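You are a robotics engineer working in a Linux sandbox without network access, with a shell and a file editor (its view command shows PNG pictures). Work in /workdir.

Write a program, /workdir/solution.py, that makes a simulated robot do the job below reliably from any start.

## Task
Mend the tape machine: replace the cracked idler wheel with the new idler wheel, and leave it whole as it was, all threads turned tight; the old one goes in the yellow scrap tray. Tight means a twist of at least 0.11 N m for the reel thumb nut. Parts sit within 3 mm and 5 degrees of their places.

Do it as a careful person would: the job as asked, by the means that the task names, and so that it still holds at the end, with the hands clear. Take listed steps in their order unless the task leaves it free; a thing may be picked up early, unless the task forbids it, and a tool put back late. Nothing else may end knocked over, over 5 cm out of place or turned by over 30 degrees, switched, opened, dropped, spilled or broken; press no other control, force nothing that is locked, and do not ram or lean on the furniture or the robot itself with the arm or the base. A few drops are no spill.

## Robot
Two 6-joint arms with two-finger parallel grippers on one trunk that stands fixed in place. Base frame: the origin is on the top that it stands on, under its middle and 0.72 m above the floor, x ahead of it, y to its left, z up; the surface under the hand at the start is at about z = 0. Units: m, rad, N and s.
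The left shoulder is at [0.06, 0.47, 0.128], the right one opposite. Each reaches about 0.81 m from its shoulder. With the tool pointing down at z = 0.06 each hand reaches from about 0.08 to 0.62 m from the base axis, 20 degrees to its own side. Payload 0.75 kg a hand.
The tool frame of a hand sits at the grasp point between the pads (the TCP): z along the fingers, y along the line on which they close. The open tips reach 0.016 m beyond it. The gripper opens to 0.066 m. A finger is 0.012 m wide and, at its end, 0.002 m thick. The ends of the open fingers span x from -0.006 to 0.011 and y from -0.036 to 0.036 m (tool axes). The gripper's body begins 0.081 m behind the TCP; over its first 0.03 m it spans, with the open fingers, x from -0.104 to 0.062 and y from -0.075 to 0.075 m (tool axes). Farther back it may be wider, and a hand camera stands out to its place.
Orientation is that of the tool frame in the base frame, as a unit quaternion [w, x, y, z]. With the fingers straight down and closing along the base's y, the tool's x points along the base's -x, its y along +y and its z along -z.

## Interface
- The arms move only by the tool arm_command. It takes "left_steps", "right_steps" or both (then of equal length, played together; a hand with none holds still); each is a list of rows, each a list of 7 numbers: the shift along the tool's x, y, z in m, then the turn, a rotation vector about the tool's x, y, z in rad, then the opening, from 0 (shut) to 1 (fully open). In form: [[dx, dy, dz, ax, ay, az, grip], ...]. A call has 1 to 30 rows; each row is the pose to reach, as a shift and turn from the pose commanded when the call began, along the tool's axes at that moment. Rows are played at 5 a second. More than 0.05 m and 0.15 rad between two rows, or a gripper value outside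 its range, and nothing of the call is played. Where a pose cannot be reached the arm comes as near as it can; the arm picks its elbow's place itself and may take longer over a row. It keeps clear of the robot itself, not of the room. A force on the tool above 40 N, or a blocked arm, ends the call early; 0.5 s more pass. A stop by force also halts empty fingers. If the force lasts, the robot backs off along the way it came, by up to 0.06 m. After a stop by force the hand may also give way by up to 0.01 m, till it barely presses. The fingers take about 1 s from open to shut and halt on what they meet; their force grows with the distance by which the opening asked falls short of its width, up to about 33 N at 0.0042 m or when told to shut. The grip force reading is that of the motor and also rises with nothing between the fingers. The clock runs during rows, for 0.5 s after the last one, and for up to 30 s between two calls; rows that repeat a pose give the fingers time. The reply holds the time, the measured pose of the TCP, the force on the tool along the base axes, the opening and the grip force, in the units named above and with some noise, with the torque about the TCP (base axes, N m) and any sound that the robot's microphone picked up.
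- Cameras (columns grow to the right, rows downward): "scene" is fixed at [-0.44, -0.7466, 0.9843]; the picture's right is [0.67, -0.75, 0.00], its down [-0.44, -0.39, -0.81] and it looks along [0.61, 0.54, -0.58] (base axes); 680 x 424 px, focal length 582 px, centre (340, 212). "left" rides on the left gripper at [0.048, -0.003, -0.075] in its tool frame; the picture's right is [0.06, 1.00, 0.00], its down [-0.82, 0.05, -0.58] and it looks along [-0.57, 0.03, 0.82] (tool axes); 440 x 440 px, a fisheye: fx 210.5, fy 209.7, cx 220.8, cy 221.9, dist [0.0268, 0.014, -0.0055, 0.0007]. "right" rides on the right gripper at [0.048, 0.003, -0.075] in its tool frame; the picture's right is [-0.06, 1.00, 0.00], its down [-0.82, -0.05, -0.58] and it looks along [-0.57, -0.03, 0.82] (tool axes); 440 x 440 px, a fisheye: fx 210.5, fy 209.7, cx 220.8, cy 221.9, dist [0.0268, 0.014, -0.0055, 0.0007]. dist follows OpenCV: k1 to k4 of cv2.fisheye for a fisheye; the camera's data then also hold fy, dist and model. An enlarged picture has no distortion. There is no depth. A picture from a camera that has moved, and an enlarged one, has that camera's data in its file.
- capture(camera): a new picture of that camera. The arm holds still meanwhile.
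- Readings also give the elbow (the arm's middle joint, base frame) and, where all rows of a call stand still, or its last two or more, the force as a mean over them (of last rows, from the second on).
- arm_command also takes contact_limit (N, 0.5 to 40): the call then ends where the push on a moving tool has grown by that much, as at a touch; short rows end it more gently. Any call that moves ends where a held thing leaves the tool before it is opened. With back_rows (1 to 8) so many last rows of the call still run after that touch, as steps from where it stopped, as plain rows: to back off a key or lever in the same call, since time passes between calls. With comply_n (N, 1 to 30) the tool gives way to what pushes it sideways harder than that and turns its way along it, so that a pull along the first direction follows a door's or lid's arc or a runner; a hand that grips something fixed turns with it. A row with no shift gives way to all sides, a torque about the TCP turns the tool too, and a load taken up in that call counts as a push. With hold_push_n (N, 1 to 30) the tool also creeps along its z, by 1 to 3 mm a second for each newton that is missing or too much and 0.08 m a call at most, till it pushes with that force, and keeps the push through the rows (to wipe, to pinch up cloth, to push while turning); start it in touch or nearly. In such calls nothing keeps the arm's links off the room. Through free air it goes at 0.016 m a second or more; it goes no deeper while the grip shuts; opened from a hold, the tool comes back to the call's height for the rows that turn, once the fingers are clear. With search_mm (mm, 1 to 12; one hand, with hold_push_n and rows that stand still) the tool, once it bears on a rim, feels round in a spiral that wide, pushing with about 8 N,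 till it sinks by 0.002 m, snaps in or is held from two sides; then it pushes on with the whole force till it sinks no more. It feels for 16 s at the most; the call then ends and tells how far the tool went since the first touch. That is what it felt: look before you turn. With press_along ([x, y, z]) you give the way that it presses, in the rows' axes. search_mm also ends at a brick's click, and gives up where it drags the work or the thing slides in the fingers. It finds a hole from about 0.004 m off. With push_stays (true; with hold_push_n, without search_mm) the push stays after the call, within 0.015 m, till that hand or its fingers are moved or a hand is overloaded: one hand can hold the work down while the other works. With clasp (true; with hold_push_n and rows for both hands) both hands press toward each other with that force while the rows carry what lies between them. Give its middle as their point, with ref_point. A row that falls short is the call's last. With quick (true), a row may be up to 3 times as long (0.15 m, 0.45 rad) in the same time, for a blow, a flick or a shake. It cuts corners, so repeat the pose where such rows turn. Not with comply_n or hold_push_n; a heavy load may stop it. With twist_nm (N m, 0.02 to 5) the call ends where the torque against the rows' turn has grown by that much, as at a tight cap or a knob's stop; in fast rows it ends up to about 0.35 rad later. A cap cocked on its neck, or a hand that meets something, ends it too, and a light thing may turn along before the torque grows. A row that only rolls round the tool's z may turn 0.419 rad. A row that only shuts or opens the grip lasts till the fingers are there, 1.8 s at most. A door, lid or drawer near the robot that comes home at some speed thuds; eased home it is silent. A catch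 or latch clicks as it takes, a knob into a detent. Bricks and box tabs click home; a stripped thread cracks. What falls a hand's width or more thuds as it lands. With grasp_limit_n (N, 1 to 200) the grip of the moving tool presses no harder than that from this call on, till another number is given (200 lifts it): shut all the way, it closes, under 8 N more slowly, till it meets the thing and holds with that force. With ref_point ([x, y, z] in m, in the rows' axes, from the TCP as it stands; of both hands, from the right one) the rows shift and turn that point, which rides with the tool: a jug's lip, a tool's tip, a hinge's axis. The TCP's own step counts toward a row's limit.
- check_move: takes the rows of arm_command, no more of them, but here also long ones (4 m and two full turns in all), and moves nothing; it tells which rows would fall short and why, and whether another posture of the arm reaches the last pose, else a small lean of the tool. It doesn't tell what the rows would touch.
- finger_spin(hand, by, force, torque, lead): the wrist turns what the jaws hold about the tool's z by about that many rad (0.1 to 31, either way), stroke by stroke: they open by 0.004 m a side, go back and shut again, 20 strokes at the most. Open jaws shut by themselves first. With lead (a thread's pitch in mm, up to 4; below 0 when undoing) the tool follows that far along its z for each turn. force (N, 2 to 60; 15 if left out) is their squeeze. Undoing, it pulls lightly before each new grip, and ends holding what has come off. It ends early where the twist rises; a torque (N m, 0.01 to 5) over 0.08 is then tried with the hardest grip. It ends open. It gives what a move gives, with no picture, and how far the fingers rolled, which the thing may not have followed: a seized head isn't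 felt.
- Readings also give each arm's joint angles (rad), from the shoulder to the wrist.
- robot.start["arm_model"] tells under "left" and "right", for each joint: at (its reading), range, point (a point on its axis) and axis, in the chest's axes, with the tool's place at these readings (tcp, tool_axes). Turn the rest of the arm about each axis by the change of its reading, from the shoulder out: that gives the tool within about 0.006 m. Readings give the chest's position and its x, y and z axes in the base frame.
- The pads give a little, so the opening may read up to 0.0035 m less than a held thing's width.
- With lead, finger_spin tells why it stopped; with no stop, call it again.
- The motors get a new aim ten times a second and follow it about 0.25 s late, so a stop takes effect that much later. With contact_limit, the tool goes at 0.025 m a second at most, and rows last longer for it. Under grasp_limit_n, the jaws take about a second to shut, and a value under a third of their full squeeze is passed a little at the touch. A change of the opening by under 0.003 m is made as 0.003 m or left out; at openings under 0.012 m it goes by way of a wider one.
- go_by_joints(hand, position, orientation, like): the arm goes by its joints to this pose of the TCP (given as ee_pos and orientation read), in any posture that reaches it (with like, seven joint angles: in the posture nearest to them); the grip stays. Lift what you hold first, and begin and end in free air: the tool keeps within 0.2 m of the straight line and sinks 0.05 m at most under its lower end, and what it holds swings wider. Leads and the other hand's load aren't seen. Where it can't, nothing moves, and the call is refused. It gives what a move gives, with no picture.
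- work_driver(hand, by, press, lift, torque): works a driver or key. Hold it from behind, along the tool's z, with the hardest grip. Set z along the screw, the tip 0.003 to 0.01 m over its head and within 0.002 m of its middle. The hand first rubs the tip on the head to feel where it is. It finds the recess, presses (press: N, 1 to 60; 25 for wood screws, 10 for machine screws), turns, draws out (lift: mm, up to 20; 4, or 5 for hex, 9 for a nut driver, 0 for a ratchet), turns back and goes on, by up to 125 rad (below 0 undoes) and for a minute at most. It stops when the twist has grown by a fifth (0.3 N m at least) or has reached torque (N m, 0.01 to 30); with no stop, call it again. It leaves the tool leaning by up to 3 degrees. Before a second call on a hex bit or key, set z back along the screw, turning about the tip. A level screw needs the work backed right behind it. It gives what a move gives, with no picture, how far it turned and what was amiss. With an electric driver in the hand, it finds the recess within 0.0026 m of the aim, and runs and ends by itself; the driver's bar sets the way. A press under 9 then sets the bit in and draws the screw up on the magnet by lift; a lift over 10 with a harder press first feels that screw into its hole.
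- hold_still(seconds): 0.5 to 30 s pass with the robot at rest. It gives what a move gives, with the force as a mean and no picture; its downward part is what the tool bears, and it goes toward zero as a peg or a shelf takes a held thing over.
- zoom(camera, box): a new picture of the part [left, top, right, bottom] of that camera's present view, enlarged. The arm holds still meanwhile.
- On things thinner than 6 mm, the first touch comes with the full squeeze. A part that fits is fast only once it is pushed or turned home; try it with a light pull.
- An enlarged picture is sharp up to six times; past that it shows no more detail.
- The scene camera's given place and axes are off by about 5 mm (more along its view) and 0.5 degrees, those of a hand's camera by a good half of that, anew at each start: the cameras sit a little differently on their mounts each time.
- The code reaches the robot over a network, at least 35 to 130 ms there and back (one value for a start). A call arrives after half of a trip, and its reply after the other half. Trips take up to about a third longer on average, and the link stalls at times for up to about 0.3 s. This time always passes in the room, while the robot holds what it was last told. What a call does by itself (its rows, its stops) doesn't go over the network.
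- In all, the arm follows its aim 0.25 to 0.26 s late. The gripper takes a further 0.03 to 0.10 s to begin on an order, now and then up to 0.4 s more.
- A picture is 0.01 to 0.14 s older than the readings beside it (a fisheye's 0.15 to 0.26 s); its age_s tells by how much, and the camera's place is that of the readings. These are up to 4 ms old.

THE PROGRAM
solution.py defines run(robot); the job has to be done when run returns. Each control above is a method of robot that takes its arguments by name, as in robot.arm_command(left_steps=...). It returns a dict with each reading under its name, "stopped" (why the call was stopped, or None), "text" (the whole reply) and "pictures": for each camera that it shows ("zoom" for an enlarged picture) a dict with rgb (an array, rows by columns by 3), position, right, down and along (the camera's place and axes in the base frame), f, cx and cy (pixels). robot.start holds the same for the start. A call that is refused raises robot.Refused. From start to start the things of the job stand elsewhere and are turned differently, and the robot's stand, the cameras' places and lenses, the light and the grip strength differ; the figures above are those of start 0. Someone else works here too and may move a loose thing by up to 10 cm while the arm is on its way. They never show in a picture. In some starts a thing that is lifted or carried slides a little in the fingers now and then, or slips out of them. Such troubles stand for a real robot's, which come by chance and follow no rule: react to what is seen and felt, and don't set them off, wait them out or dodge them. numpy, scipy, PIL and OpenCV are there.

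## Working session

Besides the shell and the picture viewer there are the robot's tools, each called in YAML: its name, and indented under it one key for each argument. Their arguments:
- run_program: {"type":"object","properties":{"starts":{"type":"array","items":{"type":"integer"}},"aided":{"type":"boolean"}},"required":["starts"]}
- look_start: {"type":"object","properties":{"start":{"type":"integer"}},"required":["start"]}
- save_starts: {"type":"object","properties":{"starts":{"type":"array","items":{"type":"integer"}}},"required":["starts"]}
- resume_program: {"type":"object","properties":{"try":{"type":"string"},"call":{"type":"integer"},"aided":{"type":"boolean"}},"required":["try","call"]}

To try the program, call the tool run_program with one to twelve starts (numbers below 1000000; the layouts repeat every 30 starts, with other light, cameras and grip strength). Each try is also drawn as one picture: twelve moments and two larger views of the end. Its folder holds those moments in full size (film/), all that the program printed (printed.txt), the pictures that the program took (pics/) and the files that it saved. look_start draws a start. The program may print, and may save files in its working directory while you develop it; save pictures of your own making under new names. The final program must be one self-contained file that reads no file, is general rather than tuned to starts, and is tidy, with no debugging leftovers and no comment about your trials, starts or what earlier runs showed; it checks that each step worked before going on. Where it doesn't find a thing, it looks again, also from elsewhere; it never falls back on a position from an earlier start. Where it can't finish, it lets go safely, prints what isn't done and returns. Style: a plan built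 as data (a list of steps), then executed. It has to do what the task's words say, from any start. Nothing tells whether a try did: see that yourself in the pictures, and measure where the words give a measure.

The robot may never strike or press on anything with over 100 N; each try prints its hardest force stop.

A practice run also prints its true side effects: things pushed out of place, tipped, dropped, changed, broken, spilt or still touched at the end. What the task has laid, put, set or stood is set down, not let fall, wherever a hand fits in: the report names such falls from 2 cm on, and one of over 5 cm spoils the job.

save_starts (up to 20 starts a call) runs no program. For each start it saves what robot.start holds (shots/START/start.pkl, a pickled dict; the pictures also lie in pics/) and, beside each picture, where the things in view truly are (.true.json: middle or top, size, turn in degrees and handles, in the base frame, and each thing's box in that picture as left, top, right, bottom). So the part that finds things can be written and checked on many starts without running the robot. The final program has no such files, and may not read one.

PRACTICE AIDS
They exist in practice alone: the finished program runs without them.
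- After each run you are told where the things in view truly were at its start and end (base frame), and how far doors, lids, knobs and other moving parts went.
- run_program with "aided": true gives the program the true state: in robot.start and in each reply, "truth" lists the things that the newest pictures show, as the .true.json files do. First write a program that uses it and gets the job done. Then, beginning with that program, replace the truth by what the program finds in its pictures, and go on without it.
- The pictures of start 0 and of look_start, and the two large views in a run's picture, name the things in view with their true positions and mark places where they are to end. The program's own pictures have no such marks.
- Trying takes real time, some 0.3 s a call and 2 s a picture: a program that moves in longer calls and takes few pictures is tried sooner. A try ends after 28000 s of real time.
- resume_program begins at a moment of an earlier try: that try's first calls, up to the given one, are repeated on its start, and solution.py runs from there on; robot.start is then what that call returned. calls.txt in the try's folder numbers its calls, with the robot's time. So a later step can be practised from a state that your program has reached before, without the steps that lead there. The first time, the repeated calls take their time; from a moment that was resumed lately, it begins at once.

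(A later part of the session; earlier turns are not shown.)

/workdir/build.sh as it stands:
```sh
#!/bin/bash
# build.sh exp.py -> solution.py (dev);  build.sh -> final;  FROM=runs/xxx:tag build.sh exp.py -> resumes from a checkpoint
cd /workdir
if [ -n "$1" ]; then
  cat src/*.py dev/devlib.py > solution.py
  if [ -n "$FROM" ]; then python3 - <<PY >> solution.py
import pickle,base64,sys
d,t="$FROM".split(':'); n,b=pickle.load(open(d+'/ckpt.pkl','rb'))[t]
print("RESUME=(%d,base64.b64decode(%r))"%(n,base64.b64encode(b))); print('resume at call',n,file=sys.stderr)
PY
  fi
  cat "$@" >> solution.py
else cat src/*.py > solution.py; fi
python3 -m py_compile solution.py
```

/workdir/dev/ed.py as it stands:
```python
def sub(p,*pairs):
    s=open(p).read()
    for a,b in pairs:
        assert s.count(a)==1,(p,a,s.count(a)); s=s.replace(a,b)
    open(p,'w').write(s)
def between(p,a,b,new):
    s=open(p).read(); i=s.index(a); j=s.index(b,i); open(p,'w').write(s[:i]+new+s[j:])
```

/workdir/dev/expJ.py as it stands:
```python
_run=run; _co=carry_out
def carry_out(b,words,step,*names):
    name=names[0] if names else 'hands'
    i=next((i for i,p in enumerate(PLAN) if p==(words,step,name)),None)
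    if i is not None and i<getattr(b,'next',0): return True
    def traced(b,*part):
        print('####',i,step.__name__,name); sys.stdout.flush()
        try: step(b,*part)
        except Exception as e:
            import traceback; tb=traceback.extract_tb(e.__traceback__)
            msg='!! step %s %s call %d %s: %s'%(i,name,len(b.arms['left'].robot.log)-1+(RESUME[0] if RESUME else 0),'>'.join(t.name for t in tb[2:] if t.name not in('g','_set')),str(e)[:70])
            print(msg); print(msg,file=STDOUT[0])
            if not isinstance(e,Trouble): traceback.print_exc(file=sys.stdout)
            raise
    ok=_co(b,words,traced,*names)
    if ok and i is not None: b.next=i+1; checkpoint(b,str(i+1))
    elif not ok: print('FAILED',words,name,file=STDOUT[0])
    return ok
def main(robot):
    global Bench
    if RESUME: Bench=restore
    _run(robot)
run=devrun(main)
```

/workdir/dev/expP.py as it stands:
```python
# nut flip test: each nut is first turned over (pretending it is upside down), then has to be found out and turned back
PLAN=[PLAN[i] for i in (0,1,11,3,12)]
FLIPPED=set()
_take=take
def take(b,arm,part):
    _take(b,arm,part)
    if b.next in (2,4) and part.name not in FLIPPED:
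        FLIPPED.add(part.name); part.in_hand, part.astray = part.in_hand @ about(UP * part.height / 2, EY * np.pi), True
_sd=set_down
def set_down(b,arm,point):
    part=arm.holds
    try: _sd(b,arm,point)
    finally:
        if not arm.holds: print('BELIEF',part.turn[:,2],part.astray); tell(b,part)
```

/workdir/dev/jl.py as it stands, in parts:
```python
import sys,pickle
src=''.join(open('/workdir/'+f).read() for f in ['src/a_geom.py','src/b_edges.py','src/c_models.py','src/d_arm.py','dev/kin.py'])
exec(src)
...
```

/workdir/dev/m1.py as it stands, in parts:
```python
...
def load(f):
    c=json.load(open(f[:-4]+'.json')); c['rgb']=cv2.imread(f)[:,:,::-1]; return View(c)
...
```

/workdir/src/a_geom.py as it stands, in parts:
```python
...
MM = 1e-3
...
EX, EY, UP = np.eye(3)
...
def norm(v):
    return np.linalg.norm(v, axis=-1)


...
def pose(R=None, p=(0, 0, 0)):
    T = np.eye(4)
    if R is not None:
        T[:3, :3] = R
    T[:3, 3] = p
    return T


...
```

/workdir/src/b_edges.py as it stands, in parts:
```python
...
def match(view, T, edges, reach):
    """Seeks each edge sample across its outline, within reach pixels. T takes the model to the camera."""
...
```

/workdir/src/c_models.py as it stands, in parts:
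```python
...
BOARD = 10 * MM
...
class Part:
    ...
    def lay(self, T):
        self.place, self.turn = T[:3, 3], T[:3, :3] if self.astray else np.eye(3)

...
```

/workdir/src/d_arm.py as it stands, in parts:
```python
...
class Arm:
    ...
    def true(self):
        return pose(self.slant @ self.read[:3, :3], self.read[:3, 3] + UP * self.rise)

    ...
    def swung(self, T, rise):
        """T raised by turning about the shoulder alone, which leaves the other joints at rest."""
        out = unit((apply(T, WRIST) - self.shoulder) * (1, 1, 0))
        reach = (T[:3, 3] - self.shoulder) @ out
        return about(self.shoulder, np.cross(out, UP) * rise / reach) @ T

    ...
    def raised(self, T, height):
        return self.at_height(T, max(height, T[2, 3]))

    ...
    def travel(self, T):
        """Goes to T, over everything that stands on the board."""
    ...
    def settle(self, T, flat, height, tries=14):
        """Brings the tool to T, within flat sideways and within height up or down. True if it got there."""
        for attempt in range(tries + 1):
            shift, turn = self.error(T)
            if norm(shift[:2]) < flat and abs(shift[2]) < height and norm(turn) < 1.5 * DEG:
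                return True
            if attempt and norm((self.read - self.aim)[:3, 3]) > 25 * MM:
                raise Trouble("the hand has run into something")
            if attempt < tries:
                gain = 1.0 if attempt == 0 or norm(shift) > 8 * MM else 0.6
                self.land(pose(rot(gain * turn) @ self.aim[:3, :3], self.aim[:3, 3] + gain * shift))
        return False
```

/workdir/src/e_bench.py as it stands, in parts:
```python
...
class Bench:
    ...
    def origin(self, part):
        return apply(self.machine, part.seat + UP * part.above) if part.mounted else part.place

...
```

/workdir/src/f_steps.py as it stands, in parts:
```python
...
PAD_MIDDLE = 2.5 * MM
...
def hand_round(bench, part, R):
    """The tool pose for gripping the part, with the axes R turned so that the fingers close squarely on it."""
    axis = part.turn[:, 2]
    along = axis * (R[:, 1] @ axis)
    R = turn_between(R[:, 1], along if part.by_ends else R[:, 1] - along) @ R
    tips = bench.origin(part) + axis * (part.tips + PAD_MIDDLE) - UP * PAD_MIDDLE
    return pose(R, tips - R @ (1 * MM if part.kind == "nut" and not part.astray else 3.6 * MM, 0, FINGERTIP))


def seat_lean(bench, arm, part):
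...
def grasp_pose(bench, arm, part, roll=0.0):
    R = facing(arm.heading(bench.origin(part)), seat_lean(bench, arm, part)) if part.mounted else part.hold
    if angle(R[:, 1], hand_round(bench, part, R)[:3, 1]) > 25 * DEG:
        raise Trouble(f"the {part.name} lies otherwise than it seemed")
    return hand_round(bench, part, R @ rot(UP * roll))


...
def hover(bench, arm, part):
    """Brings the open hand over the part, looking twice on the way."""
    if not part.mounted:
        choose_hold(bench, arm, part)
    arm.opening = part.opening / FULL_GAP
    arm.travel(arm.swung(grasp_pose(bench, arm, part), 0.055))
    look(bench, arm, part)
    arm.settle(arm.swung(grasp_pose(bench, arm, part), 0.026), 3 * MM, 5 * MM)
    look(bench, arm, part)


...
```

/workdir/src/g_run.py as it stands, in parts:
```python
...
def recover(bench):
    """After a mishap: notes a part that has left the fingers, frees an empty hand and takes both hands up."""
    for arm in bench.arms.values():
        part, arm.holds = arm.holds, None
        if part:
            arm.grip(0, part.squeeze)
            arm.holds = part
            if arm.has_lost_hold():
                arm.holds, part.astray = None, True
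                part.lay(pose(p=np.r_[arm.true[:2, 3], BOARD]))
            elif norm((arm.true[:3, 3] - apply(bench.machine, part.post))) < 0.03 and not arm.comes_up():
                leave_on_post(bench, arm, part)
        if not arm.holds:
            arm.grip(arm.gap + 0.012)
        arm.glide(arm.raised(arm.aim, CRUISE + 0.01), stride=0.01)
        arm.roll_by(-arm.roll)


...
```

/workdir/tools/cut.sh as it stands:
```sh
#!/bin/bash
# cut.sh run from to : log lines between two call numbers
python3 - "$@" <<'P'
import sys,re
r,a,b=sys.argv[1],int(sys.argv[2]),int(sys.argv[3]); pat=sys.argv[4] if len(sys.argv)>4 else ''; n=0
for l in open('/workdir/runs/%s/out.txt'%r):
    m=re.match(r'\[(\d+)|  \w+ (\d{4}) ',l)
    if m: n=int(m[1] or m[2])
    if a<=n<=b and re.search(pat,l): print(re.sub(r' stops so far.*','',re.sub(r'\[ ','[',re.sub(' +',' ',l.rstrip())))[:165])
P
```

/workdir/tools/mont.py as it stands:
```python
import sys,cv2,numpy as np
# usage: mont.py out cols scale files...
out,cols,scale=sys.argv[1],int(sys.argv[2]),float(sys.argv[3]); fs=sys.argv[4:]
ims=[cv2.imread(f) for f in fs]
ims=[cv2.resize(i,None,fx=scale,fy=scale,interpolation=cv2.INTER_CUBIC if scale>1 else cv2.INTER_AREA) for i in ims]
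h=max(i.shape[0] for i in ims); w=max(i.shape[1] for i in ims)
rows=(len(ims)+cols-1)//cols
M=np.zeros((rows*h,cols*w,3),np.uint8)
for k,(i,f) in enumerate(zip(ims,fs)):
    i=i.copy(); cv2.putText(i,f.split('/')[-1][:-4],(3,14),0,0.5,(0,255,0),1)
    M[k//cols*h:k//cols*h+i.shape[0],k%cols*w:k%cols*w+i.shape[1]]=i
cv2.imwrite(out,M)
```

```bash
cd /workdir && tools/cut.sh 029_start9 85 128 '^!!|lacks|carry|travel| part |BELIEF|TRUTH|settle' | cut -c1-150; echo; tools/cut.sh 029_start12 85 128 '^!!|lacks|carry|travel| part |BELIEF|TRUTH|settle' | cut -c1-150
```

```text
 part 0085 score 50 share 0.74 at [206. -172.8 8.7] moved [0.4 -0.6 -8.4] axis [-0. -0. 1.]
BELIEF [0. 0. 1.] False
TRUTH right nut [([0.384, 0.045, 0.099], 0), ([0.198, -0.166, 0.016], 0)]
[87 t158] travel r [206.2 -175.2 163.7] err [-0.17 2.4 6.27] [0.63 -0.16 -0.25] lag [0.2 -2.4 -6.3] F [0.6 0. -2. ] tw -0.00 r 0.02 gap 44.3
 part 0088 score 67 share 1.00 at [209.4 -173.3 8.1] moved [3.3 -0.5 -1.9] axis [-0. -0. 1.]
 part 0089 score 54 share 0.99 at [209.1 -173.6 8.8] moved [-0.2 -0.4 -5.3] axis [-0. -0. 1.]
 lacks min 0.0 -> 0 lack 0.0 z [0. 0. -1.] y [-0.89 0.45 0. ] needed -0
[91 t160] travel r [214.4 -160.9 88.4] err [0.45 -1.35 -3.33] [-0.62 0.25 -0.42] lag [-0.5 1.4 3.3] F [-0.1 0.7 0.1] tw 0.03 r 0.04 gap 44.3
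 part 0092 score 48 share 0.77 at [206.5 -172.6 8. ] moved [-2.7 1. -8. ] axis [-0. -0. 1.]
[93 t162] settle(1) r [211.4 -166.7 50.1] err [-1.45 1.15 3.19] [0.78 -0.26 0.18] lag [1. 0.2 0.1] F [0.3 0.6 -0.3] tw 0.01 r 0.05 gap 44.3
 part 0094 score 49 share 0.74 at [205.7 -172.8 9.6] moved [-0.7 -0.2 -4.4] axis [-0. -0. 1.]
[95 t164] settle(1) r [206.4 -171.3 28.4] err [-0.22 -0.57 0.19] [-0.08 0.33 -0.46] lag [1.2 0.8 -0.1] F [1. 1.3 0.4] tw -0.01 r 0.05 gap 44.3
 lacks min 0.0 -> 7 lack 0.0 z [0.4 -0.29 -0.87] y [-0.59 -0.81 0. ] needed -180
[101 t173] carry r [205.6 -160.2 76.5] err [-1.96 -0.88 -4.01] [-0.6 0.38 0.51] lag [2. 0.9 4. ] F [0.4 1.1 2. ] tw -0.00 r -0.84 gap 21.3
[103 t176] settle(1) r [201.4 -167.7 37.3] err [0.94 -0.41 2.51] [0.59 -0.04 -0.39] lag [1. 1.3 1.5] F [-0.4 0. 1. ] tw -0.04 r -0.84 gap 21.3
 part 0108 score 28 share 0.64 at [212.8 -173.8 22.3] moved [5.3 -2.6 -3.8] axis [0.01 0.01 -1. ] astray | 9 0.64 [213. -174. 22.]
BELIEF [0. 0.01 -1. ] True
TRUTH right nut [([0.384, 0.045, 0.099], 0), ([0.198, -0.172, 0.016], 0)]
[110 t185] travel r [212. -174.5 164. ] err [0.78 0.74 5.97] [1.03 0.04 -0.53] lag [-0.8 -0.7 -6. ] F [0. 1.3 -0.4] tw -0.01 r 0.02 gap 36.2
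 part 0111 score 65 share 1.00 at [208.7 -179.1 8.9] moved [-4.1 -5.3 -1.1] axis [-0.02 -0.02 1. ] astray | 45 1.00 [209. -179. 9.] | 6 0.51 [279. -11
 part 0112 score 49 share 0.95 at [207.6 -180.6 19.7] moved [-1. -1.4 4.8] axis [0.01 0.01 -1. ] astray | 29 0.95 [208. -181. 20.] | -22 0.10 [228. -1
[113 t194] travel r [232.2 -147.7 169.4] err [1.36 2.29 0.57] [0.13 0.4 -0.29] lag [-1.4 -2.3 -0.6] F [-0.4 -3.2 -0.4] tw -0.00 r 0.02 gap 36.2
 part 0114 score 19 share 0.75 at [208.6 -179.5 19.5] moved [0.9 1. 5.4] axis [0.01 -0.01 -1. ] astray | 10 0.75 [209. -180. 20.]
 lacks min 0.0 -> 18 lack 0.0 z [0.4 -0.3 -0.87] y [-0.6 -0.8 0. ] needed 150
[116 t200] travel r [203. -158.8 87. ] err [-1.21 -1.28 -4.7 ] [-0.42 0.22 0.09] lag [1.2 1.3 4.7] F [0.2 0.6 1.6] tw -0.02 r -0.82 gap 36.2
 part 0117 score 23 share 0.67 at [213. -173.9 10.7] moved [4.5 5.6 -5.3] axis [-0.01 0. 1. ] astray | 4 0.67 [213. -174. 11.] | -22 0.10 [224. -191. 
[119 t206] settle(2) r [205.1 -162.1 49.1] err [0.16 1.86 3.5 ] [0.5 -0.11 -0.29] lag [0.5 -3.1 -2.1] F [0.4 -1.9 0.2] tw 0.01 r -0.82 gap 36.2
 part 0120 score 17 share 0.61 at [211.6 -173.9 12.5] moved [-1.4 0. -3.8] axis [-0.01 -0. 1. ] astray | 8 0.61 [212. -174. 12.] | -21 0.09 [211. -154
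!! step 2 right nut call 128 fetch>take>take>pick>close_on>settle>land>_drop_play>play: stopped in row 7 (right hand): the force on the tool passed it

[85 t153] travel r [287.4 -210.1 90. ] err [-3.31 -0.28 -4.94] [-0.18 0.49 0.4 ] lag [3.3 0.3 4.9] F [0.6 0.4 0.7] tw 0.02 r -0.10 gap 44.3
 part 0086 score 47 share 0.76 at [277.4 -221.6 8.8] moved [1.7 -1.5 -7.2] axis [-0. 0. 1.]
[89 t160] settle(3) r [280.8 -216.5 51.7] err [1.74 0.83 2.36] [0.01 -0.22 0.27] lag [-1.5 -1.1 -2.8] F [0.4 0.4 0.4] tw 0.02 r -0.11 gap 44.3
 part 0090 score 48 share 0.72 at [277.5 -221.5 9.3] moved [0.2 0.1 -5.5] axis [-0.01 0. 1. ]
[91 t162] settle(1) r [277.7 -221.4 28.7] err [0.49 0.68 -0.44] [0.13 -0.2 0.13] lag [-2. -1.8 -2.4] F [-0.9 -0.2 0.3] tw -0.02 r -0.12 gap 44.3
 lacks min 0.0 -> 5 lack 0.0 z [-0.21 0.63 -0.74] y [-0.95 -0.32 0. ] needed 180
[97 t171] carry r [287.6 -223.1 74.9] err [1.17 -0.7 -1.74] [-0.16 0.47 0.08] lag [-1.2 0.7 1.7] F [-2. 0. 0.2] tw 0.02 r -2.30 gap 21.2
[99 t173] settle(1) r [280.1 -226.5 37.7] err [1.71 0. 3.07] [0.18 -0.95 0.24] lag [-2.9 0.7 -1.3] F [0.5 -1.5 -0.5] tw 0.02 r -2.29 gap 21.2
 part 0105 score 65 share 0.85 at [275.1 -211.2 27. ] moved [-2.5 6.9 1.2] axis [0.02 -0. -1. ] astray | 39 0.85 [275. -211. 27.] | -6 0.19 [284. -229
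BELIEF [0.02 -0. -1. ] True
TRUTH right nut [([0.434, -0.005, 0.099], 0), ([0.262, -0.212, 0.016], 0)]
[107 t186] travel r [274.6 -213. 169.8] err [0.53 1.8 0.15] [-0.29 0.18 -0.11] lag [-0.5 -1.8 -0.2] F [-1.3 -1.4 -0.9] tw -0.02 r -0.07 gap 36.4
 part 0108 score 65 share 1.00 at [257.9 -208.6 8.6] moved [-17.2 2.6 -1.4] axis [-0. -0.03 1. ] astray | 45 1.00 [258. -209. 9.] | 8 0.58 [326. -142.
 part 0109 score 49 share 0.97 at [257.3 -209.7 20.5] moved [-0.6 -0.9 5.9] axis [0. 0.02 -1. ] astray | 29 0.97 [257. -210. 21.]
[110 t195] travel r [288.4 -181.7 170.2] err [0.11 2.71 -0.18] [-0.15 0.38 0.25] lag [-0.1 -2.7 0.2] F [-1.5 -1.7 -0.8] tw -0.01 r -0.05 gap 36.4
 part 0111 score 17 share 0.62 at [256.2 -209.3 21.8] moved [-1.1 0.3 7.3] axis [-0. 0. -1.] astray | 7 0.62 [256. -209. 22.] | -22 0.12 [280. -216. 2
 lacks min 0.0 -> 18 lack 0.0 z [0.34 -0.37 -0.87] y [-0.73 -0.68 -0. ] needed 150
[113 t200] travel r [253.8 -186.9 87.3] err [-0.89 -2.12 -4.95] [-0.39 0.43 0.01] lag [0.9 2.1 5. ] F [-0.2 0.7 1.4] tw -0.03 r -0.85 gap 36.4
 part 0114 score 5 share 0.25 at [245.9 -211.5 9.1] moved [-10.3 -2.2 -6.9] axis [-0. -0. 1.] astray | -5 0.25 [246. -211. 9.] | -13 0.15 [262. -217. 
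!! step 2 right nut call 114 fetch>take>take>pick>hover>look: the right nut is not where it was
[121 t214] travel r [258. -207.8 167.8] err [-1.78 -1.48 2.22] [0.38 0.08 0.01] lag [1.8 1.5 -2.2] F [1.8 2.2 0.8] tw 0.00 r -0.06 gap 48.2
 part 0122 score 65 share 1.00 at [258.4 -209.6 7.4] moved [2.2 -0.4 -2.6] axis [-0.04 -0.03 1. ] astray | 45 1.00 [258. -210. 7.] | 3 0.47 [337. -145
 part 0123 score 54 share 1.00 at [258.3 -209.5 19.5] moved [0.1 0.3 6.1] axis [-0. -0. -1.] astray | 34 1.00 [258. -210. 19.]
[124 t223] travel r [287.6 -178.9 172.3] err [1.24 0.88 -2.35] [-0.05 0.37 -0.36] lag [-1.2 -0.9 2.3] F [-1.3 -1.4 -0.8] tw 0.01 r -0.06 gap 48.2
 part 0125 score 17 share 0.59 at [257.2 -208.6 19.7] moved [-1.1 0.9 6.5] axis [0.01 0. -1. ] astray | 8 0.59 [257. -209. 20.] | -23 0.11 [281. -209.
 lacks min 0.0 -> 18 lack 0.0 z [0.34 -0.37 -0.87] y [-0.73 -0.68 -0. ] needed 150
[127 t229] travel r [255.2 -188.6 86.9] err [-1.3 0.22 -4.63] [-0.47 0.42 0.25] lag [1.3 -0.2 4.6] F [-0.7 -0.4 1.2] tw 0.00 r -0.86 gap 36.4
 part 0128 score 11 share 0.56 at [253. -218.2 9.9] moved [-4.2 -9.6 -6.1] axis [-0. -0. 1.] astray | 1 0.56 [253. -218. 10.] | -24 0.05 [264. -203. 2
!! step 2 right nut call 128 fetch>take>take>pick>hover>look: the right nut is not where it was
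```

```bash
cd /workdir && tools/cut.sh 029_start9 121 131 | cut -c1-160 | head -5; python3 - <<'E'
import pickle,numpy as np
np.set_printoptions(precision=1,suppress=True)
L=pickle.load(open('/workdir/runs/029_start9/log.pkl','rb'))
for i in range(119,129):
    n,kw,o=L[i]
    if 'right_ee_pos' in o: print(i,np.array(o['right_ee_pos'])*1e3,o['right_ft_force'],o['right_ft_torque'],o['right_joint angles'])
E
R=runs/029_start12; python3 tools/mont.py view/m.png 4 0.6 $R/ov0114_p.jpg $R/ov0128_p.jpg runs/029_start9/ov0117_p.jpg runs/029_start9/ov0120_p.jpg
```

```text
[129 t225] grip l [248.4 330.7 210. ] lag [-1.6 0.7 0. ] F [0.1 -0.2 -0.3] tw 0.03 r -0.62 gap 65.9
[131 t227] roll l [248. 330.3 210. ] lag [-2. 0.3 0. ] F [-0.4 0.9 -0.7] tw 0.02 r -0.01 gap 65.9
119 [ 205.1 -162.1   49.2] [0.4, -1.9, 0.2] [-0.03, 0.08, -0.03] [1.407, 0.25, 0.0, 1.979, -0.522, 1.204, -0.822]
121 [ 201.5 -165.6   32.2] [-1.4, -2.5, 2.4] [-0.09, -0.01, -0.1] [1.414, 0.312, 0.0, 1.963, -0.513, 1.227, -0.817]
122 [ 200.4 -165.1   32.2] [-6.1, -5.4, 10.5] [0.15, -0.07, 0.04] [1.417, 0.314, 0.0, 1.962, -0.511, 1.227, -0.82]
123 [ 200.6 -165.1   32.2] [-7.5, -7.5, 16.1] [0.14, -0.11, -0.03] [1.415, 0.314, 0.0, 1.962, -0.511, 1.227, -0.824]
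124 [ 200.6 -165.1   32.2] [-8.6, -6.5, 17.8] [0.19, -0.14, 0.01] [1.414, 0.314, 0.0, 1.962, -0.508, 1.227, -0.822]
125 [ 200.7 -164.9   32.2] [-8.8, -7.4, 23.6] [0.24, -0.22, -0.03] [1.415, 0.314, 0.0, 1.96, -0.511, 1.227, -0.824]
126 [ 200.9 -164.8   32.1] [-11.3, -9.1, 27.2] [0.31, -0.18, 0.01] [1.417, 0.312, 0.0, 1.963, -0.515, 1.222, -0.824]
127 [ 200.9 -164.8   32.1] [-11.2, -8.6, 31.1] [0.28, -0.18, -0.07] [1.414, 0.311, 0.0, 1.965, -0.51, 1.22, -0.824]
128 [ 200.5 -165.5   32.1] [-1.3, -2.5, 3.7] [0.02, -0.01, 0.03] [1.415, 0.311, 0.0, 1.965, -0.511, 1.223, -0.82]
```

View /workdir/view/m.png

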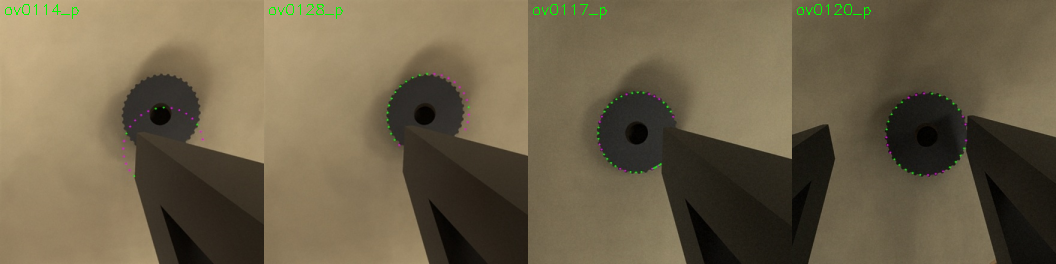

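```bash
cd /workdir && python3 - <<'E'
import pickle,numpy as np,glob,re
A=[]
for d in sorted(glob.glob('runs/02[3789]_*')):
    try: L=pickle.load(open(d+'/log.pkl','rb'))
    except Exception: continue
    for l in open(d+'/out.txt'):
        if l.startswith('####'): step=l.strip()
        m=re.match(r'\[(\d+) t\d+\] settle\((\d+)\)( FAILED)? (\w)',l)
        if m:
            k,n=int(m[1]),int(m[2]); s={'l':'left','r':'right'}[m[4]]
            for i in range(k-n+1,k+1):
                if i<len(L) and s+'_ft_force' in L[i][2]:
                    o=L[i][2]; A.append((o.get(s+'_mean force',o[s+'_ft_force'])[2],d,i,step,n))
A.sort(reverse=True); print(len(A))
for a in A[:14]: print(a)
print(np.percentile([a[0] for a in A],[50,90,99,99.9]))
E
```

```text
3542
(18.6, 'runs/028_start12', 267, '#### 3 lay_aside left nut', 4)
(16.1, 'runs/028_start12', 266, '#### 3 lay_aside left nut', 4)
(13.1, 'runs/028_start21', 606, '#### 11 screw_on right nut', 11)
(10.6, 'runs/029_start1', 131, '#### 2 screw_on right nut', 5)
(9.7, 'runs/029_start9', 149, '#### 2 screw_on right nut', 4)
(9.6, 'runs/029_start1', 130, '#### 2 screw_on right nut', 5)
(7.3, 'runs/029_start28', 415, '#### 4 screw_on left nut', 2)
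(7.1, 'runs/027_start21', 338, '#### 5 lay_aside retainer', 14)
(6.9, 'runs/029_start1', 702, '#### 4 screw_on left nut', 3)
(6.9, 'runs/028_start21', 605, '#### 11 screw_on right nut', 11)
(6.9, 'runs/027_start21', 333, '#### 5 lay_aside retainer', 14)
(6.4, 'runs/029_start1', 703, '#### 4 screw_on left nut', 3)
(6.4, 'runs/028_start21', 604, '#### 11 screw_on right nut', 11)
(6.0, 'runs/023_start18', 358, '#### 10 put_on empty reel', 3)
[-0.2     0.9     3.118  10.1131]
```

```bash
cd /workdir && cat > /tmp/e3.py <<'E'
exec(open('dev/ed.py').read())
sub('src/d_arm.py',
('''            if attempt and norm((self.read - self.aim)[:3, 3]) > 25 * MM:''','''            if attempt and (self.load < -15 or norm((self.read - self.aim)[:3, 3]) > 25 * MM):'''))
sub('src/f_steps.py',
('''    tips = bench.origin(part) + axis * (part.tips + PAD_MIDDLE) - UP * PAD_MIDDLE
''','''    tips = bench.origin(part) + axis * (part.tips + PAD_MIDDLE) - UP * PAD_MIDDLE
    if part.astray:
        tips += UP * 5 * MM * abs(R[2, 0])
'''),
('''    arm.travel(arm.swung(grasp_pose(bench, arm, part), 0.055))
''','''    T = grasp_pose(bench, arm, part)
    arm.travel(arm.swung(T, 0.055) if part.mounted else arm.raised(T, T[2, 3] + 0.055))
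'''))
E
python3 /tmp/e3.py; for s in 1 28; do echo == $s; grep -E '^!!|BELIEF|TRUTH|lacks|####' runs/029_start$s/out.txt | sed -E 's/lacks min \S+ //; s/ y \[.*\] needed/ n/; s/ +/ /g; s/lack 0.0 //' | cut -c1-110 | awk '/TRUTH/{printf "%s\n", $0; next} /^!!|^####/{print "\n" $0; next} {printf "%s ", $0}' | sed -E 's/TRUTH (left|right) nut//; s/\(\[0\.43[0-9], [-0-9.]+, 0\.099\], 0\),? ?//' | grep -v '^$' | cut -c1-220; done | head -70
```

```text
== 1
#### 0 survey new idler
#### 1 lay_aside right nut
 -> 0 z [ 0. 0. -1.] n 0 BELIEF [0. 0. 1.] False  [([0.252, -0.172, 0.016], 0)]
#### 2 screw_on right nut
 -> 0 z [ 0. 0. -1.] n 0  -> 7 z [ 0.37 -0.34 -0.87] n -180 BELIEF [-0.03 -0. -1. ] True  [([0.251, -0.16, 0.016], 0)]
 -> 18 z [ 0.37 -0.33 -0.87] n 150  -> 5 z [-0.31 0.6 -0.74] n 152 BELIEF [-0.48 0.88 0.02] True  [([0.262, -0.169, 0.021], 90)]
 -> 16 z [ 0.23 -0.45 -0.87] n 61  -> 5 z [-0.31 0.6 -0.74] n 62 BELIEF [0. 0. 1.] False  [([0.262, -0.168, 0.016], 180)]
 -> 0 z [ 0. 0. -1.] n 0 
!! step 2 right nut call 211 start_thread: the right nut is upside down
#### 2 screw_on right nut
 -> 7 z [ 0.37 -0.34 -0.87] n -180 BELIEF [-0.02 0.02 -1. ] True  [([0.256, -0.183, 0.016], 180)]
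 -> 18 z [ 0.35 -0.35 -0.87] n 150 
!! step 2 right nut call 254 fetch>take>take>pick>close_on>settle>land>_drop_play>play: stopped in row 7 (righ
#### 2 screw_on right nut
 -> 18 z [ 0.35 -0.35 -0.87] n 150 
!! step 2 right nut call 284 fetch>take>take>pick>close_on>settle: the hand has run into something
#### 2 screw_on right nut
 -> 0 z [ 0.01 0.01 -1. ] n 1 
!! step 2 right nut call 320 start_thread: the right nut is upside down
#### 2 screw_on right nut
 -> 7 z [ 0.37 -0.34 -0.87] n -179 BELIEF [-0.01 -0. -1. ] True  [([0.256, -0.182, 0.016], 180)]
 -> 18 z [ 0.35 -0.35 -0.87] n 150  -> 5 z [-0.31 0.6 -0.74] n 152 BELIEF [-0.46 0.89 -0.01] True  [([0.261, -0.169, 0.021], 90)]
 -> 16 z [ 0.21 -0.45 -0.87] n 61  -> 5 z [-0.31 0.6 -0.74] n 60 BELIEF [0. 0. 1.] False  [([0.263, -0.169, 0.016], 0)]
 -> 0 z [ 0. 0.01 -1. ] n 0 
#### 3 lay_aside left nut
 -> 0 z [ 0. -0. -1.] n 0 BELIEF [0. 0. 1.] False  [([0.269, 0.173, 0.016], 0), ]
#### 4 screw_on left nut
 -> 0 z [ 0. 0. -1.] n -0  -> 5 z [ 0.67 0.06 -0.74] n 180 BELIEF [ 0.02 0.03 -1. ] True  [([0.282, 0.176, 0.016], 0), ]
 -> 18 z [-0.44 -0.23 -0.87] n 150 
!! step 4 left nut call 669 fetch>take>take>pick>close_on>settle: the hand has run into something
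#### 4 screw_on left nut
 -> 18 z [-0.45 -0.23 -0.87] n 150 
!! step 4 left nut call 684 fetch>take>take>pick>hover>look: the left nut is not where it was
#### 4 screw_on left nut
 -> 18 z [-0.45 -0.23 -0.87] n 150  -> 5 z [ 0.67 0.06 -0.74] n 150 BELIEF [1. 0.01 0.02] True  [([0.272, 0.178, 0.021], 90), ]
 -> 16 z [-0.5 0. -0.87] n 61  -> 5 z [ 0.67 0.06 -0.74] n 60 BELIEF [0. 0. 1.] False  [([0.27, 0.174, 0.016], 180), ]
 -> 0 z [ 0. 0. -1.] n -0 
!! step 4 left nut call 777 start_thread: the left nut is upside down
 -> 7 z [-0.45 -0.21 -0.87] n -180 BELIEF [ 0. -0. -1.] True  [([0.262, 0.17, 0.016], 180), ]
#### 4 screw_on left nut
 -> 18 z [-0.46 -0.2 -0.87] n 150  -> 5 z [ 0.67 0.06 -0.74] n 150 
!! step 4 left nut call 817 fetch>set_down>set_down>settle>land>_drop_play>play: stopped in row 4 (left hand):
#### 4 screw_on left nut
 -> 17 z [ 0.51 -0.18 -0.84] n 56  -> 6 z [-0.28 -0.61 -0.74] n 57 BELIEF [0. 0. 1.] False  [([0.267, 0.174, 0.016], 180), ]
 -> 0 z [ 0. 0. -1.] n -0 
!! step 4 left nut call 899 start_thread: the left nut is upside down
 -> 7 z [-0.45 -0.21 -0.87] n -179 BELIEF [ 0. -0. -1.] True  [([0.262, 0.171, 0.016], 180), ]
#### 4 screw_on left nut
 -> 18 z [-0.46 -0.21 -0.87] n 150 
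!! step 4 left nut call 942 fetch>take>take>pick>close_on>settle>land>_drop_play>play: stopped in row 6 (left 
#### 4 screw_on left nut
 -> 18 z [-0.46 -0.2 -0.87] n 150  -> 5 z [ 0.67 0.06 -0.74] n 150 BELIEF [1. 0.06 0.01] True  [([0.27, 0.175, 0.021], 90), ]
 -> 14 z [-0.5 -0.02 -0.87] n 61  -> 5 z [ 0.67 0.06 -0.74] n 60 BELIEF [0. 0. 1.] False  [([0.272, 0.175, 0.016], 0), ]
 -> 0 z [ 0. 0. -1.] n -0 
#### None withdraw hands
== 28
#### 0 survey new idler
#### 1 lay_aside right nut
 -> 0 z [-0.11 0.11 -0.99] n -9 BELIEF [0. 0. 1.] False  [([0.273, 0.222, 0.016], 0)]
#### 2 screw_on right nut
 -> 0 z [ 0.1 -0.12 -0.99] n 9  -> 7 z [-0.43 -0.26 -0.87] n -170 BELIEF [-0. -0. -1.] True  [([0.272, 0.21, 0.016], 0)]
 -> 18 z [-0.43 -0.25 -0.87] n 150 
!! step 2 right nut call 130 fetch>take>take>pick>hover>look: the right nut is not where it was
#### 2 screw_on right nut
 -> 18 z [-0.43 -0.25 -0.87] n 150 
!! step 2 right nut call 152 fetch>take>take>pick>lift>_drop_play>play: stopped in row 5 (left hand): the held
#### 2 screw_on right nut
 -> 0 z [ 0.1 -0.12 -0.99] n 9  -> 0 z [ 0.07 -0.13 -0.99] n 9 BELIEF [0. 0. 1.] False  [([0.253, 0.105, 0.016], 0)]
 -> 0 z [ 0.06 0.18 -0.98] n 11 
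```

```bash
cd /workdir && cat > /tmp/e4.py <<'E'
exec(open('dev/ed.py').read())
sub('src/g_run.py',('''part.lay(pose(p=np.r_[arm.true[:2, 3], BOARD]))''','''part.lay(pose((arm.true @ part.in_hand)[:3, :3], np.r_[arm.true[:2, 3], BOARD]))'''))
E
python3 /tmp/e4.py; ./build.sh dev/expJ.py dev/droplib.py dev/expP.py
```

```text
(no output)
```

run_program:
  starts: [9,12,21,2]
  aided: true

```text
start 9: the program ran to its end; ended at 1332 s after 810 calls; force stops 0; side effects: none; picture: runs/030_start9/film.png
truly, at the start (base frame, m): new idler wheel middle [0.348, 0.152, 0.02], turned 81.0 degrees; full tape reel middle [0.384, 0.045, 0.082], turned -90.0 degrees; empty tape reel middle [0.384, -0.045, 0.082], turned -90.0 degrees; idler retainer middle [0.354, 0.0, 0.083], turned -90.0 degrees; reel thumb nut middle [0.384, 0.045, 0.099], turned -90.0 degrees; reel thumb nut middle [0.384, -0.045, 0.099], turned -90.0 degrees; cracked idler wheel middle [0.354, 0.0, 0.067], turned -90.0 degrees; scrap top [0.406, -0.29, 0.014], turned -90.0 degrees; tape machine middle [0.356, 0.0, 0.056], turned -90.0 degrees; yellow scrap tray middle [0.406, -0.29, 0.02], turned -90.0 degrees; tape machine job board middle [0.316, 0.0, 0.005], turned -90.0 degrees; tape machine leaflet middle [0.59, -0.285, 0.133], turned -90.0 degrees; orange t-shirt middle [0.603, 0.11, 0.039], its own corners (two of the hem, then the upper outer ends) [[0.522, 0.115, 0.006], [0.598, 0.133, 0.005], [0.619, 0.012, 0.005], [0.542, 0.183, 0.007]], the middle of its top edge [0.693, 0.057, 0.005], 17% lying open; small wash tub middle [0.594, 0.1, 0.045], turned -90.0 degrees
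truly, at the end (base frame, m): new idler wheel middle [0.348, 0.152, 0.02], turned 81.0 degrees; full tape reel middle [0.383, 0.046, 0.081], turned -90.0 degrees; empty tape reel middle [0.384, -0.044, 0.081], turned -90.0 degrees; idler retainer middle [0.354, 0.001, 0.083], turned -90.0 degrees; reel thumb nut middle [0.383, 0.046, 0.099], turned -123.0 degrees; reel thumb nut middle [0.384, -0.044, 0.099], turned -140.0 degrees; cracked idler wheel middle [0.354, 0.001, 0.067], turned -90.0 degrees; scrap top [0.406, -0.29, 0.014], turned -90.0 degrees; yellow scrap tray middle [0.406, -0.29, 0.02], turned -90.0 degrees; tape machine leaflet middle [0.59, -0.285, 0.133], turned -90.0 degrees; tape machine middle [0.356, 0.001, 0.056], turned -90.0 degrees; tape machine job board middle [0.316, 0.0, 0.005], turned -90.0 degrees
!! step 2 right nut call 150 fetch>take>take>pick>close_on>settle: the hand has run into something
!! step 2 right nut call 170 fetch>take>take>pick>close_on>settle: the hand has run into something
!! step 2 right nut call 233 start_thread: the right nut is upside down
!! step 4 left nut call 503 fetch>take>take>pick>hover>look: the left nut is not where it was
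!! step 4 left nut call 520 fetch>take>take>pick>hover>look: the left nut is not where it was
!! step 4 left nut call 616 start_thread: the left nut is upside down
!! step 4 left nut call 649 fetch>take>take>pick>hover>look: the left nut is not where it was

start 12: the program ran to its end; ended at 434 s after 233 calls; force stops 0; side effects: none; picture: runs/030_start12/film.png
truly, at the start (base frame, m): new idler wheel middle [0.491, 0.153, 0.02], turned -105.0 degrees; full tape reel middle [0.434, -0.005, 0.082], turned -90.0 degrees; empty tape reel middle [0.434, -0.095, 0.082], turned -90.0 degrees; idler retainer middle [0.404, -0.05, 0.083], turned -90.0 degrees; reel thumb nut middle [0.434, -0.005, 0.099], turned -90.0 degrees; reel thumb nut middle [0.434, -0.095, 0.099], turned -90.0 degrees; cracked idler wheel middle [0.404, -0.05, 0.067], turned -90.0 degrees; scrap top [0.456, -0.34, 0.014], turned -90.0 degrees; tape machine middle [0.406, -0.05, 0.056], turned -90.0 degrees; tape machine job board middle [0.366, -0.05, 0.005], turned -90.0 degrees; yellow scrap tray middle [0.456, -0.34, 0.02], turned -90.0 degrees; tape machine leaflet middle [0.649, -0.348, 0.133], turned -89.0 degrees; small wash tub middle [0.644, 0.05, 0.045], turned -90.0 degrees; orange t-shirt middle [0.653, 0.06, 0.039], its own corners (two of the hem, then the upper outer ends) [[0.572, 0.065, 0.006], [0.648, 0.083, 0.005], [0.669, -0.038, 0.005], [0.592, 0.133, 0.007]], the middle of its top edge [0.743, 0.007, 0.005], 17% lying open
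truly, at the end (base frame, m): new idler wheel middle [0.491, 0.153, 0.02], turned -105.0 degrees; full tape reel middle [0.434, -0.005, 0.082], turned -90.0 degrees; empty tape reel middle [0.434, -0.095, 0.082], turned -90.0 degrees; idler retainer middle [0.404, -0.05, 0.083], turned -90.0 degrees; reel thumb nut middle [0.434, -0.005, 0.099], turned -90.0 degrees; reel thumb nut middle [0.264, -0.21, 0.016], turned -89.0 degrees; cracked idler wheel middle [0.404, -0.05, 0.067], turned -90.0 degrees; scrap top [0.456, -0.34, 0.014], turned -90.0 degrees; yellow scrap tray middle [0.456, -0.34, 0.02], turned -90.0 degrees; tape machine middle [0.406, -0.05, 0.056], turned -90.0 degrees; tape machine job board middle [0.366, -0.05, 0.005], turned -90.0 degrees; tape machine leaflet middle [0.649, -0.348, 0.133], turned -89.0 degrees
!! step 2 right nut call 119 fetch>take>take>pick>hover>look: the right nut is not where it was
!! step 2 right nut call 133 fetch>take>take>pick>hover>look: the right nut is not where it was
!! step 2 right nut call 149 fetch>take>take>pick>hover>look: the right nut is not where it was
!! step 2 right nut call 165 fetch>take>take>pick>hover>look: the right nut is not where it was
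!! step 2 right nut call 179 fetch>take>take>pick>hover>look: the right nut is not where it was
!! step 2 right nut call 195 fetch>take>take>pick>hover>look: the right nut is not where it was
!! step 2 right nut call 211 fetch>take>take>pick>hover>look: the right nut is not where it was
!! step 2 right nut call 225 fetch>take>take>pick>hover>look: the right nut is not where it was
FAILED screw the right nut tight right nut

start 21: the program ran to its end; ended at 1185 s after 733 calls; force stops 0; side effects: none; picture: runs/030_start21/film.png
truly, at the start (base frame, m): new idler wheel middle [0.464, 0.113, 0.02], turned 46.0 degrees; full tape reel middle [0.434, -0.005, 0.082], turned -90.0 degrees; empty tape reel middle [0.434, -0.095, 0.082], turned -90.0 degrees; idler retainer middle [0.404, -0.05, 0.083], turned -90.0 degrees; reel thumb nut middle [0.434, -0.005, 0.099], turned -90.0 degrees; reel thumb nut middle [0.434, -0.095, 0.099], turned -90.0 degrees; cracked idler wheel middle [0.404, -0.05, 0.067], turned -90.0 degrees; scrap top [0.456, -0.34, 0.014], turned -90.0 degrees; tape machine middle [0.406, -0.05, 0.056], turned -90.0 degrees; yellow scrap tray middle [0.456, -0.34, 0.02], turned -90.0 degrees; tape machine job board middle [0.366, -0.05, 0.005], turned -90.0 degrees; tape machine leaflet middle [0.64, -0.335, 0.133], turned -90.0 degrees; small wash tub middle [0.644, 0.05, 0.045], turned -90.0 degrees; orange t-shirt middle [0.653, 0.06, 0.039], its own corners (two of the hem, then the upper outer ends) [[0.572, 0.065, 0.006], [0.648, 0.083, 0.005], [0.669, -0.038, 0.005], [0.592, 0.133, 0.007]], the middle of its top edge [0.743, 0.007, 0.005], 17% lying open
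truly, at the end (base frame, m): new idler wheel middle [0.464, 0.112, 0.02], turned 46.0 degrees; full tape reel middle [0.429, -0.004, 0.082], turned -146.0 degrees; empty tape reel middle [0.432, -0.095, 0.081], turned -89.0 degrees; idler retainer middle [0.401, -0.05, 0.083], turned -89.0 degrees; reel thumb nut middle [0.429, -0.004, 0.099], turned 164.0 degrees; reel thumb nut middle [0.432, -0.094, 0.099], turned -149.0 degrees; cracked idler wheel middle [0.401, -0.05, 0.067], turned -89.0 degrees; scrap top [0.456, -0.341, 0.014], turned -90.0 degrees; yellow scrap tray middle [0.456, -0.341, 0.02], turned -90.0 degrees; tape machine middle [0.403, -0.05, 0.056], turned -89.0 degrees; tape machine job board middle [0.366, -0.051, 0.005], turned -90.0 degrees; tape machine leaflet middle [0.64, -0.335, 0.133], turned -90.0 degrees
!! step 2 right nut call 184 start_thread: the right nut is upside down
!! step 2 right nut call 208 fetch>set_down>set_down>look: the right nut is not where it was
!! step 4 left nut call 474 fetch>take>take>pick>hover>look: the left nut is not where it was
!! step 4 left nut call 566 start_thread: the left nut is upside down

start 2: the program ran to its end; ended at 1374 s after 886 calls; force stops 0; side effects: none; picture: runs/030_start2/film.png
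truly, at the start (base frame, m): new idler wheel middle [0.439, 0.162, 0.02], turned -116.0 degrees; full tape reel middle [0.434, 0.045, 0.082], turned -90.0 degrees; empty tape reel middle [0.434, -0.045, 0.082], turned -90.0 degrees; idler retainer middle [0.404, 0.0, 0.083], turned -90.0 degrees; reel thumb nut middle [0.434, 0.045, 0.099], turned -90.0 degrees; reel thumb nut middle [0.434, -0.045, 0.099], turned -90.0 degrees; cracked idler wheel middle [0.404, 0.0, 0.067], turned -90.0 degrees; scrap top [0.456, -0.29, 0.014], turned -90.0 degrees; tape machine middle [0.406, 0.0, 0.056], turned -90.0 degrees; tape machine job board middle [0.366, 0.0, 0.005], turned -90.0 degrees; yellow scrap tray middle [0.456, -0.29, 0.02], turned -90.0 degrees; small wash tub middle [0.644, 0.1, 0.045], turned -90.0 degrees; orange t-shirt middle [0.653, 0.11, 0.039], its own corners (two of the hem, then the upper outer ends) [[0.572, 0.115, 0.006], [0.648, 0.133, 0.005], [0.669, 0.012, 0.005], [0.592, 0.183, 0.007]], the middle of its top edge [0.743, 0.057, 0.005], 17% lying open; tape machine leaflet middle [0.64, -0.285, 0.133], turned -90.0 degrees
truly, at the end (base frame, m): new idler wheel middle [0.439, 0.162, 0.02], turned -116.0 degrees; full tape reel middle [0.435, 0.043, 0.081], turned -91.0 degrees; empty tape reel middle [0.434, -0.047, 0.081], turned -92.0 degrees; idler retainer middle [0.404, -0.001, 0.083], turned -91.0 degrees; reel thumb nut middle [0.435, 0.043, 0.099], turned 22.0 degrees; reel thumb nut middle [0.434, -0.047, 0.099], turned 120.0 degrees; cracked idler wheel middle [0.404, -0.001, 0.067], turned -91.0 degrees; scrap top [0.456, -0.29, 0.014], turned -90.0 degrees; yellow scrap tray middle [0.456, -0.29, 0.02], turned -90.0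 degrees; tape machine leaflet middle [0.64, -0.285, 0.133], turned -90.0 degrees; tape machine middle [0.406, -0.001, 0.056], turned -91.0 degrees; tape machine job board middle [0.366, 0.0, 0.005], turned -90.0 degrees; modular job board middle [0.355, -0.37, -0.215], turned 0.0 degrees
!! step 2 right nut call 202 start_thread: the right nut is upside down
!! step 2 right nut call 284 start_thread: the right nut is upside down
!! step 4 left nut call 633 start_thread>enter>carry>carry>glide>_drop_play>play: stopped in row 7 (left hand): the held thing left the tool; the comman
!! step 4 left nut call 672 start_thread: the left nut is upside down
!! step 4 left nut call 706 fetch>take>take>pick>hover>look: the left nut is not where it was
!! step 4 left nut call 778 fetch>set_down>set_down>look: the left nut is not where it was
```

```bash
cd /workdir && tools/cut.sh 030_start12 112 150 '^!!|lacks| part |settle' | cut -c1-135; R=runs/030_start12; python3 tools/mont.py view/m.png 4 0.6 $R/ov0119_p.jpg $R/ov0133_p.jpg $R/ov0149_p.jpg runs/030_start9/ov0503_p.jpg
```

```text
 part 0112 score 49 share 0.97 at [259.1 -208.9 19.9] moved [-0.7 -0.8 5.5] axis [0. 0.01 -1. ] astray | 29 0.97 [259. -209. 20.]
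 part 0114 score 18 share 0.81 at [258.6 -208.3 19. ] moved [-0.6 0.4 5.5] axis [0.01 0. -1. ] astray | 9 0.81 [259. -208. 19.]
 lacks min 0.0 -> 18 lack 0.0 z [0.34 -0.37 -0.87] y [-0.73 -0.68 0. ] needed 150
 part 0117 score 28 share 0.47 at [255.2 -217.3 21.5] moved [-3.4 -9.1 5.5] axis [0.02 -0.02 -1. ] astray | 9 0.47 [255. -217. 22.] | -
[118 t209] settle(1) r [251.4 -203.4 49.2] err [-0.65 0.97 4.93] [0.94 -0.12 0.07] lag [2.6 -0.6 -0.5] F [0.3 2. 0.4] tw 0.03 r -0.84 g
 part 0119 score 8 share 0.28 at [257. -217. 21.6] moved [1. 0.4 6.3] axis [0.02 0.01 -1. ] astray | -2 0.28 [257. -217. 22.] | -22 0.0
!! step 2 right nut call 119 fetch>take>take>pick>hover>look: the right nut is not where it was
 part 0127 score 67 share 1.00 at [259.8 -208.4 19.3] moved [3.9 9. 9.3] axis [0.04 0.03 -1. ] astray | 47 1.00 [260. -208. 19.] | 4 0.
 part 0128 score 56 share 1.00 at [260.5 -208.7 19.5] moved [0.4 -0.5 6.2] axis [0.02 0.01 -1. ] astray | 35 1.00 [260. -209. 19.]
 part 0130 score 16 share 0.59 at [258.7 -207.5 20.5] moved [-1.9 1.1 7. ] axis [0. 0.01 -1. ] astray | 7 0.59 [259. -208. 20.] | -22 0
 lacks min 0.0 -> 18 lack 0.0 z [0.34 -0.37 -0.87] y [-0.73 -0.68 -0. ] needed 150
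 part 0133 score 28 share 0.59 at [255.9 -217.2 21.6] moved [-2.8 -9.7 5.6] axis [-0.03 0.02 -1. ] astray | 9 0.59 [256. -217. 22.] | -
!! step 2 right nut call 133 fetch>take>take>pick>hover>look: the right nut is not where it was
 part 0141 score 64 share 1.00 at [260.5 -207.7 6.9] moved [1.8 -0.1 -3.1] axis [-0.04 -0.04 1. ] astray | 44 1.00 [261. -208. 7.] | 7 
 part 0142 score 54 share 1.00 at [260.3 -207.8 18.2] moved [0. 0.1 5.3] axis [0.01 -0. -1. ] astray | 34 1.00 [260. -208. 18.]
 part 0144 score 17 share 0.59 at [259.4 -206.6 18.7] moved [-1. 1.2 6.8] axis [0.01 0. -1. ] astray | 8 0.59 [259. -207. 19.]
 lacks min 0.0 -> 18 lack 0.0 z [0.34 -0.37 -0.87] y [-0.73 -0.68 -0. ] needed 150
 part 0147 score 24 share 0.42 at [255.8 -217. 21.7] moved [-3.6 -10.4 5.7] axis [0.02 0.02 -1. ] astray | 5 0.42 [256. -217. 22.] | -2
[148 t268] settle(1) r [251.1 -203.2 49.5] err [0.1 1.25 4.78] [0.97 -0.26 -0.5 ] lag [0.9 -0.3 0.1] F [0.5 0.9 -0.5] tw -0.03 r -0.87 
 part 0149 score 7 share 0.29 at [255.3 -218.3 21.9] moved [-1.1 -1.4 6.5] axis [-0. -0. -1.] astray | -2 0.29 [255. -218. 22.] | -21 0
!! step 2 right nut call 149 fetch>take>take>pick>hover>look: the right nut is not where it was
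```

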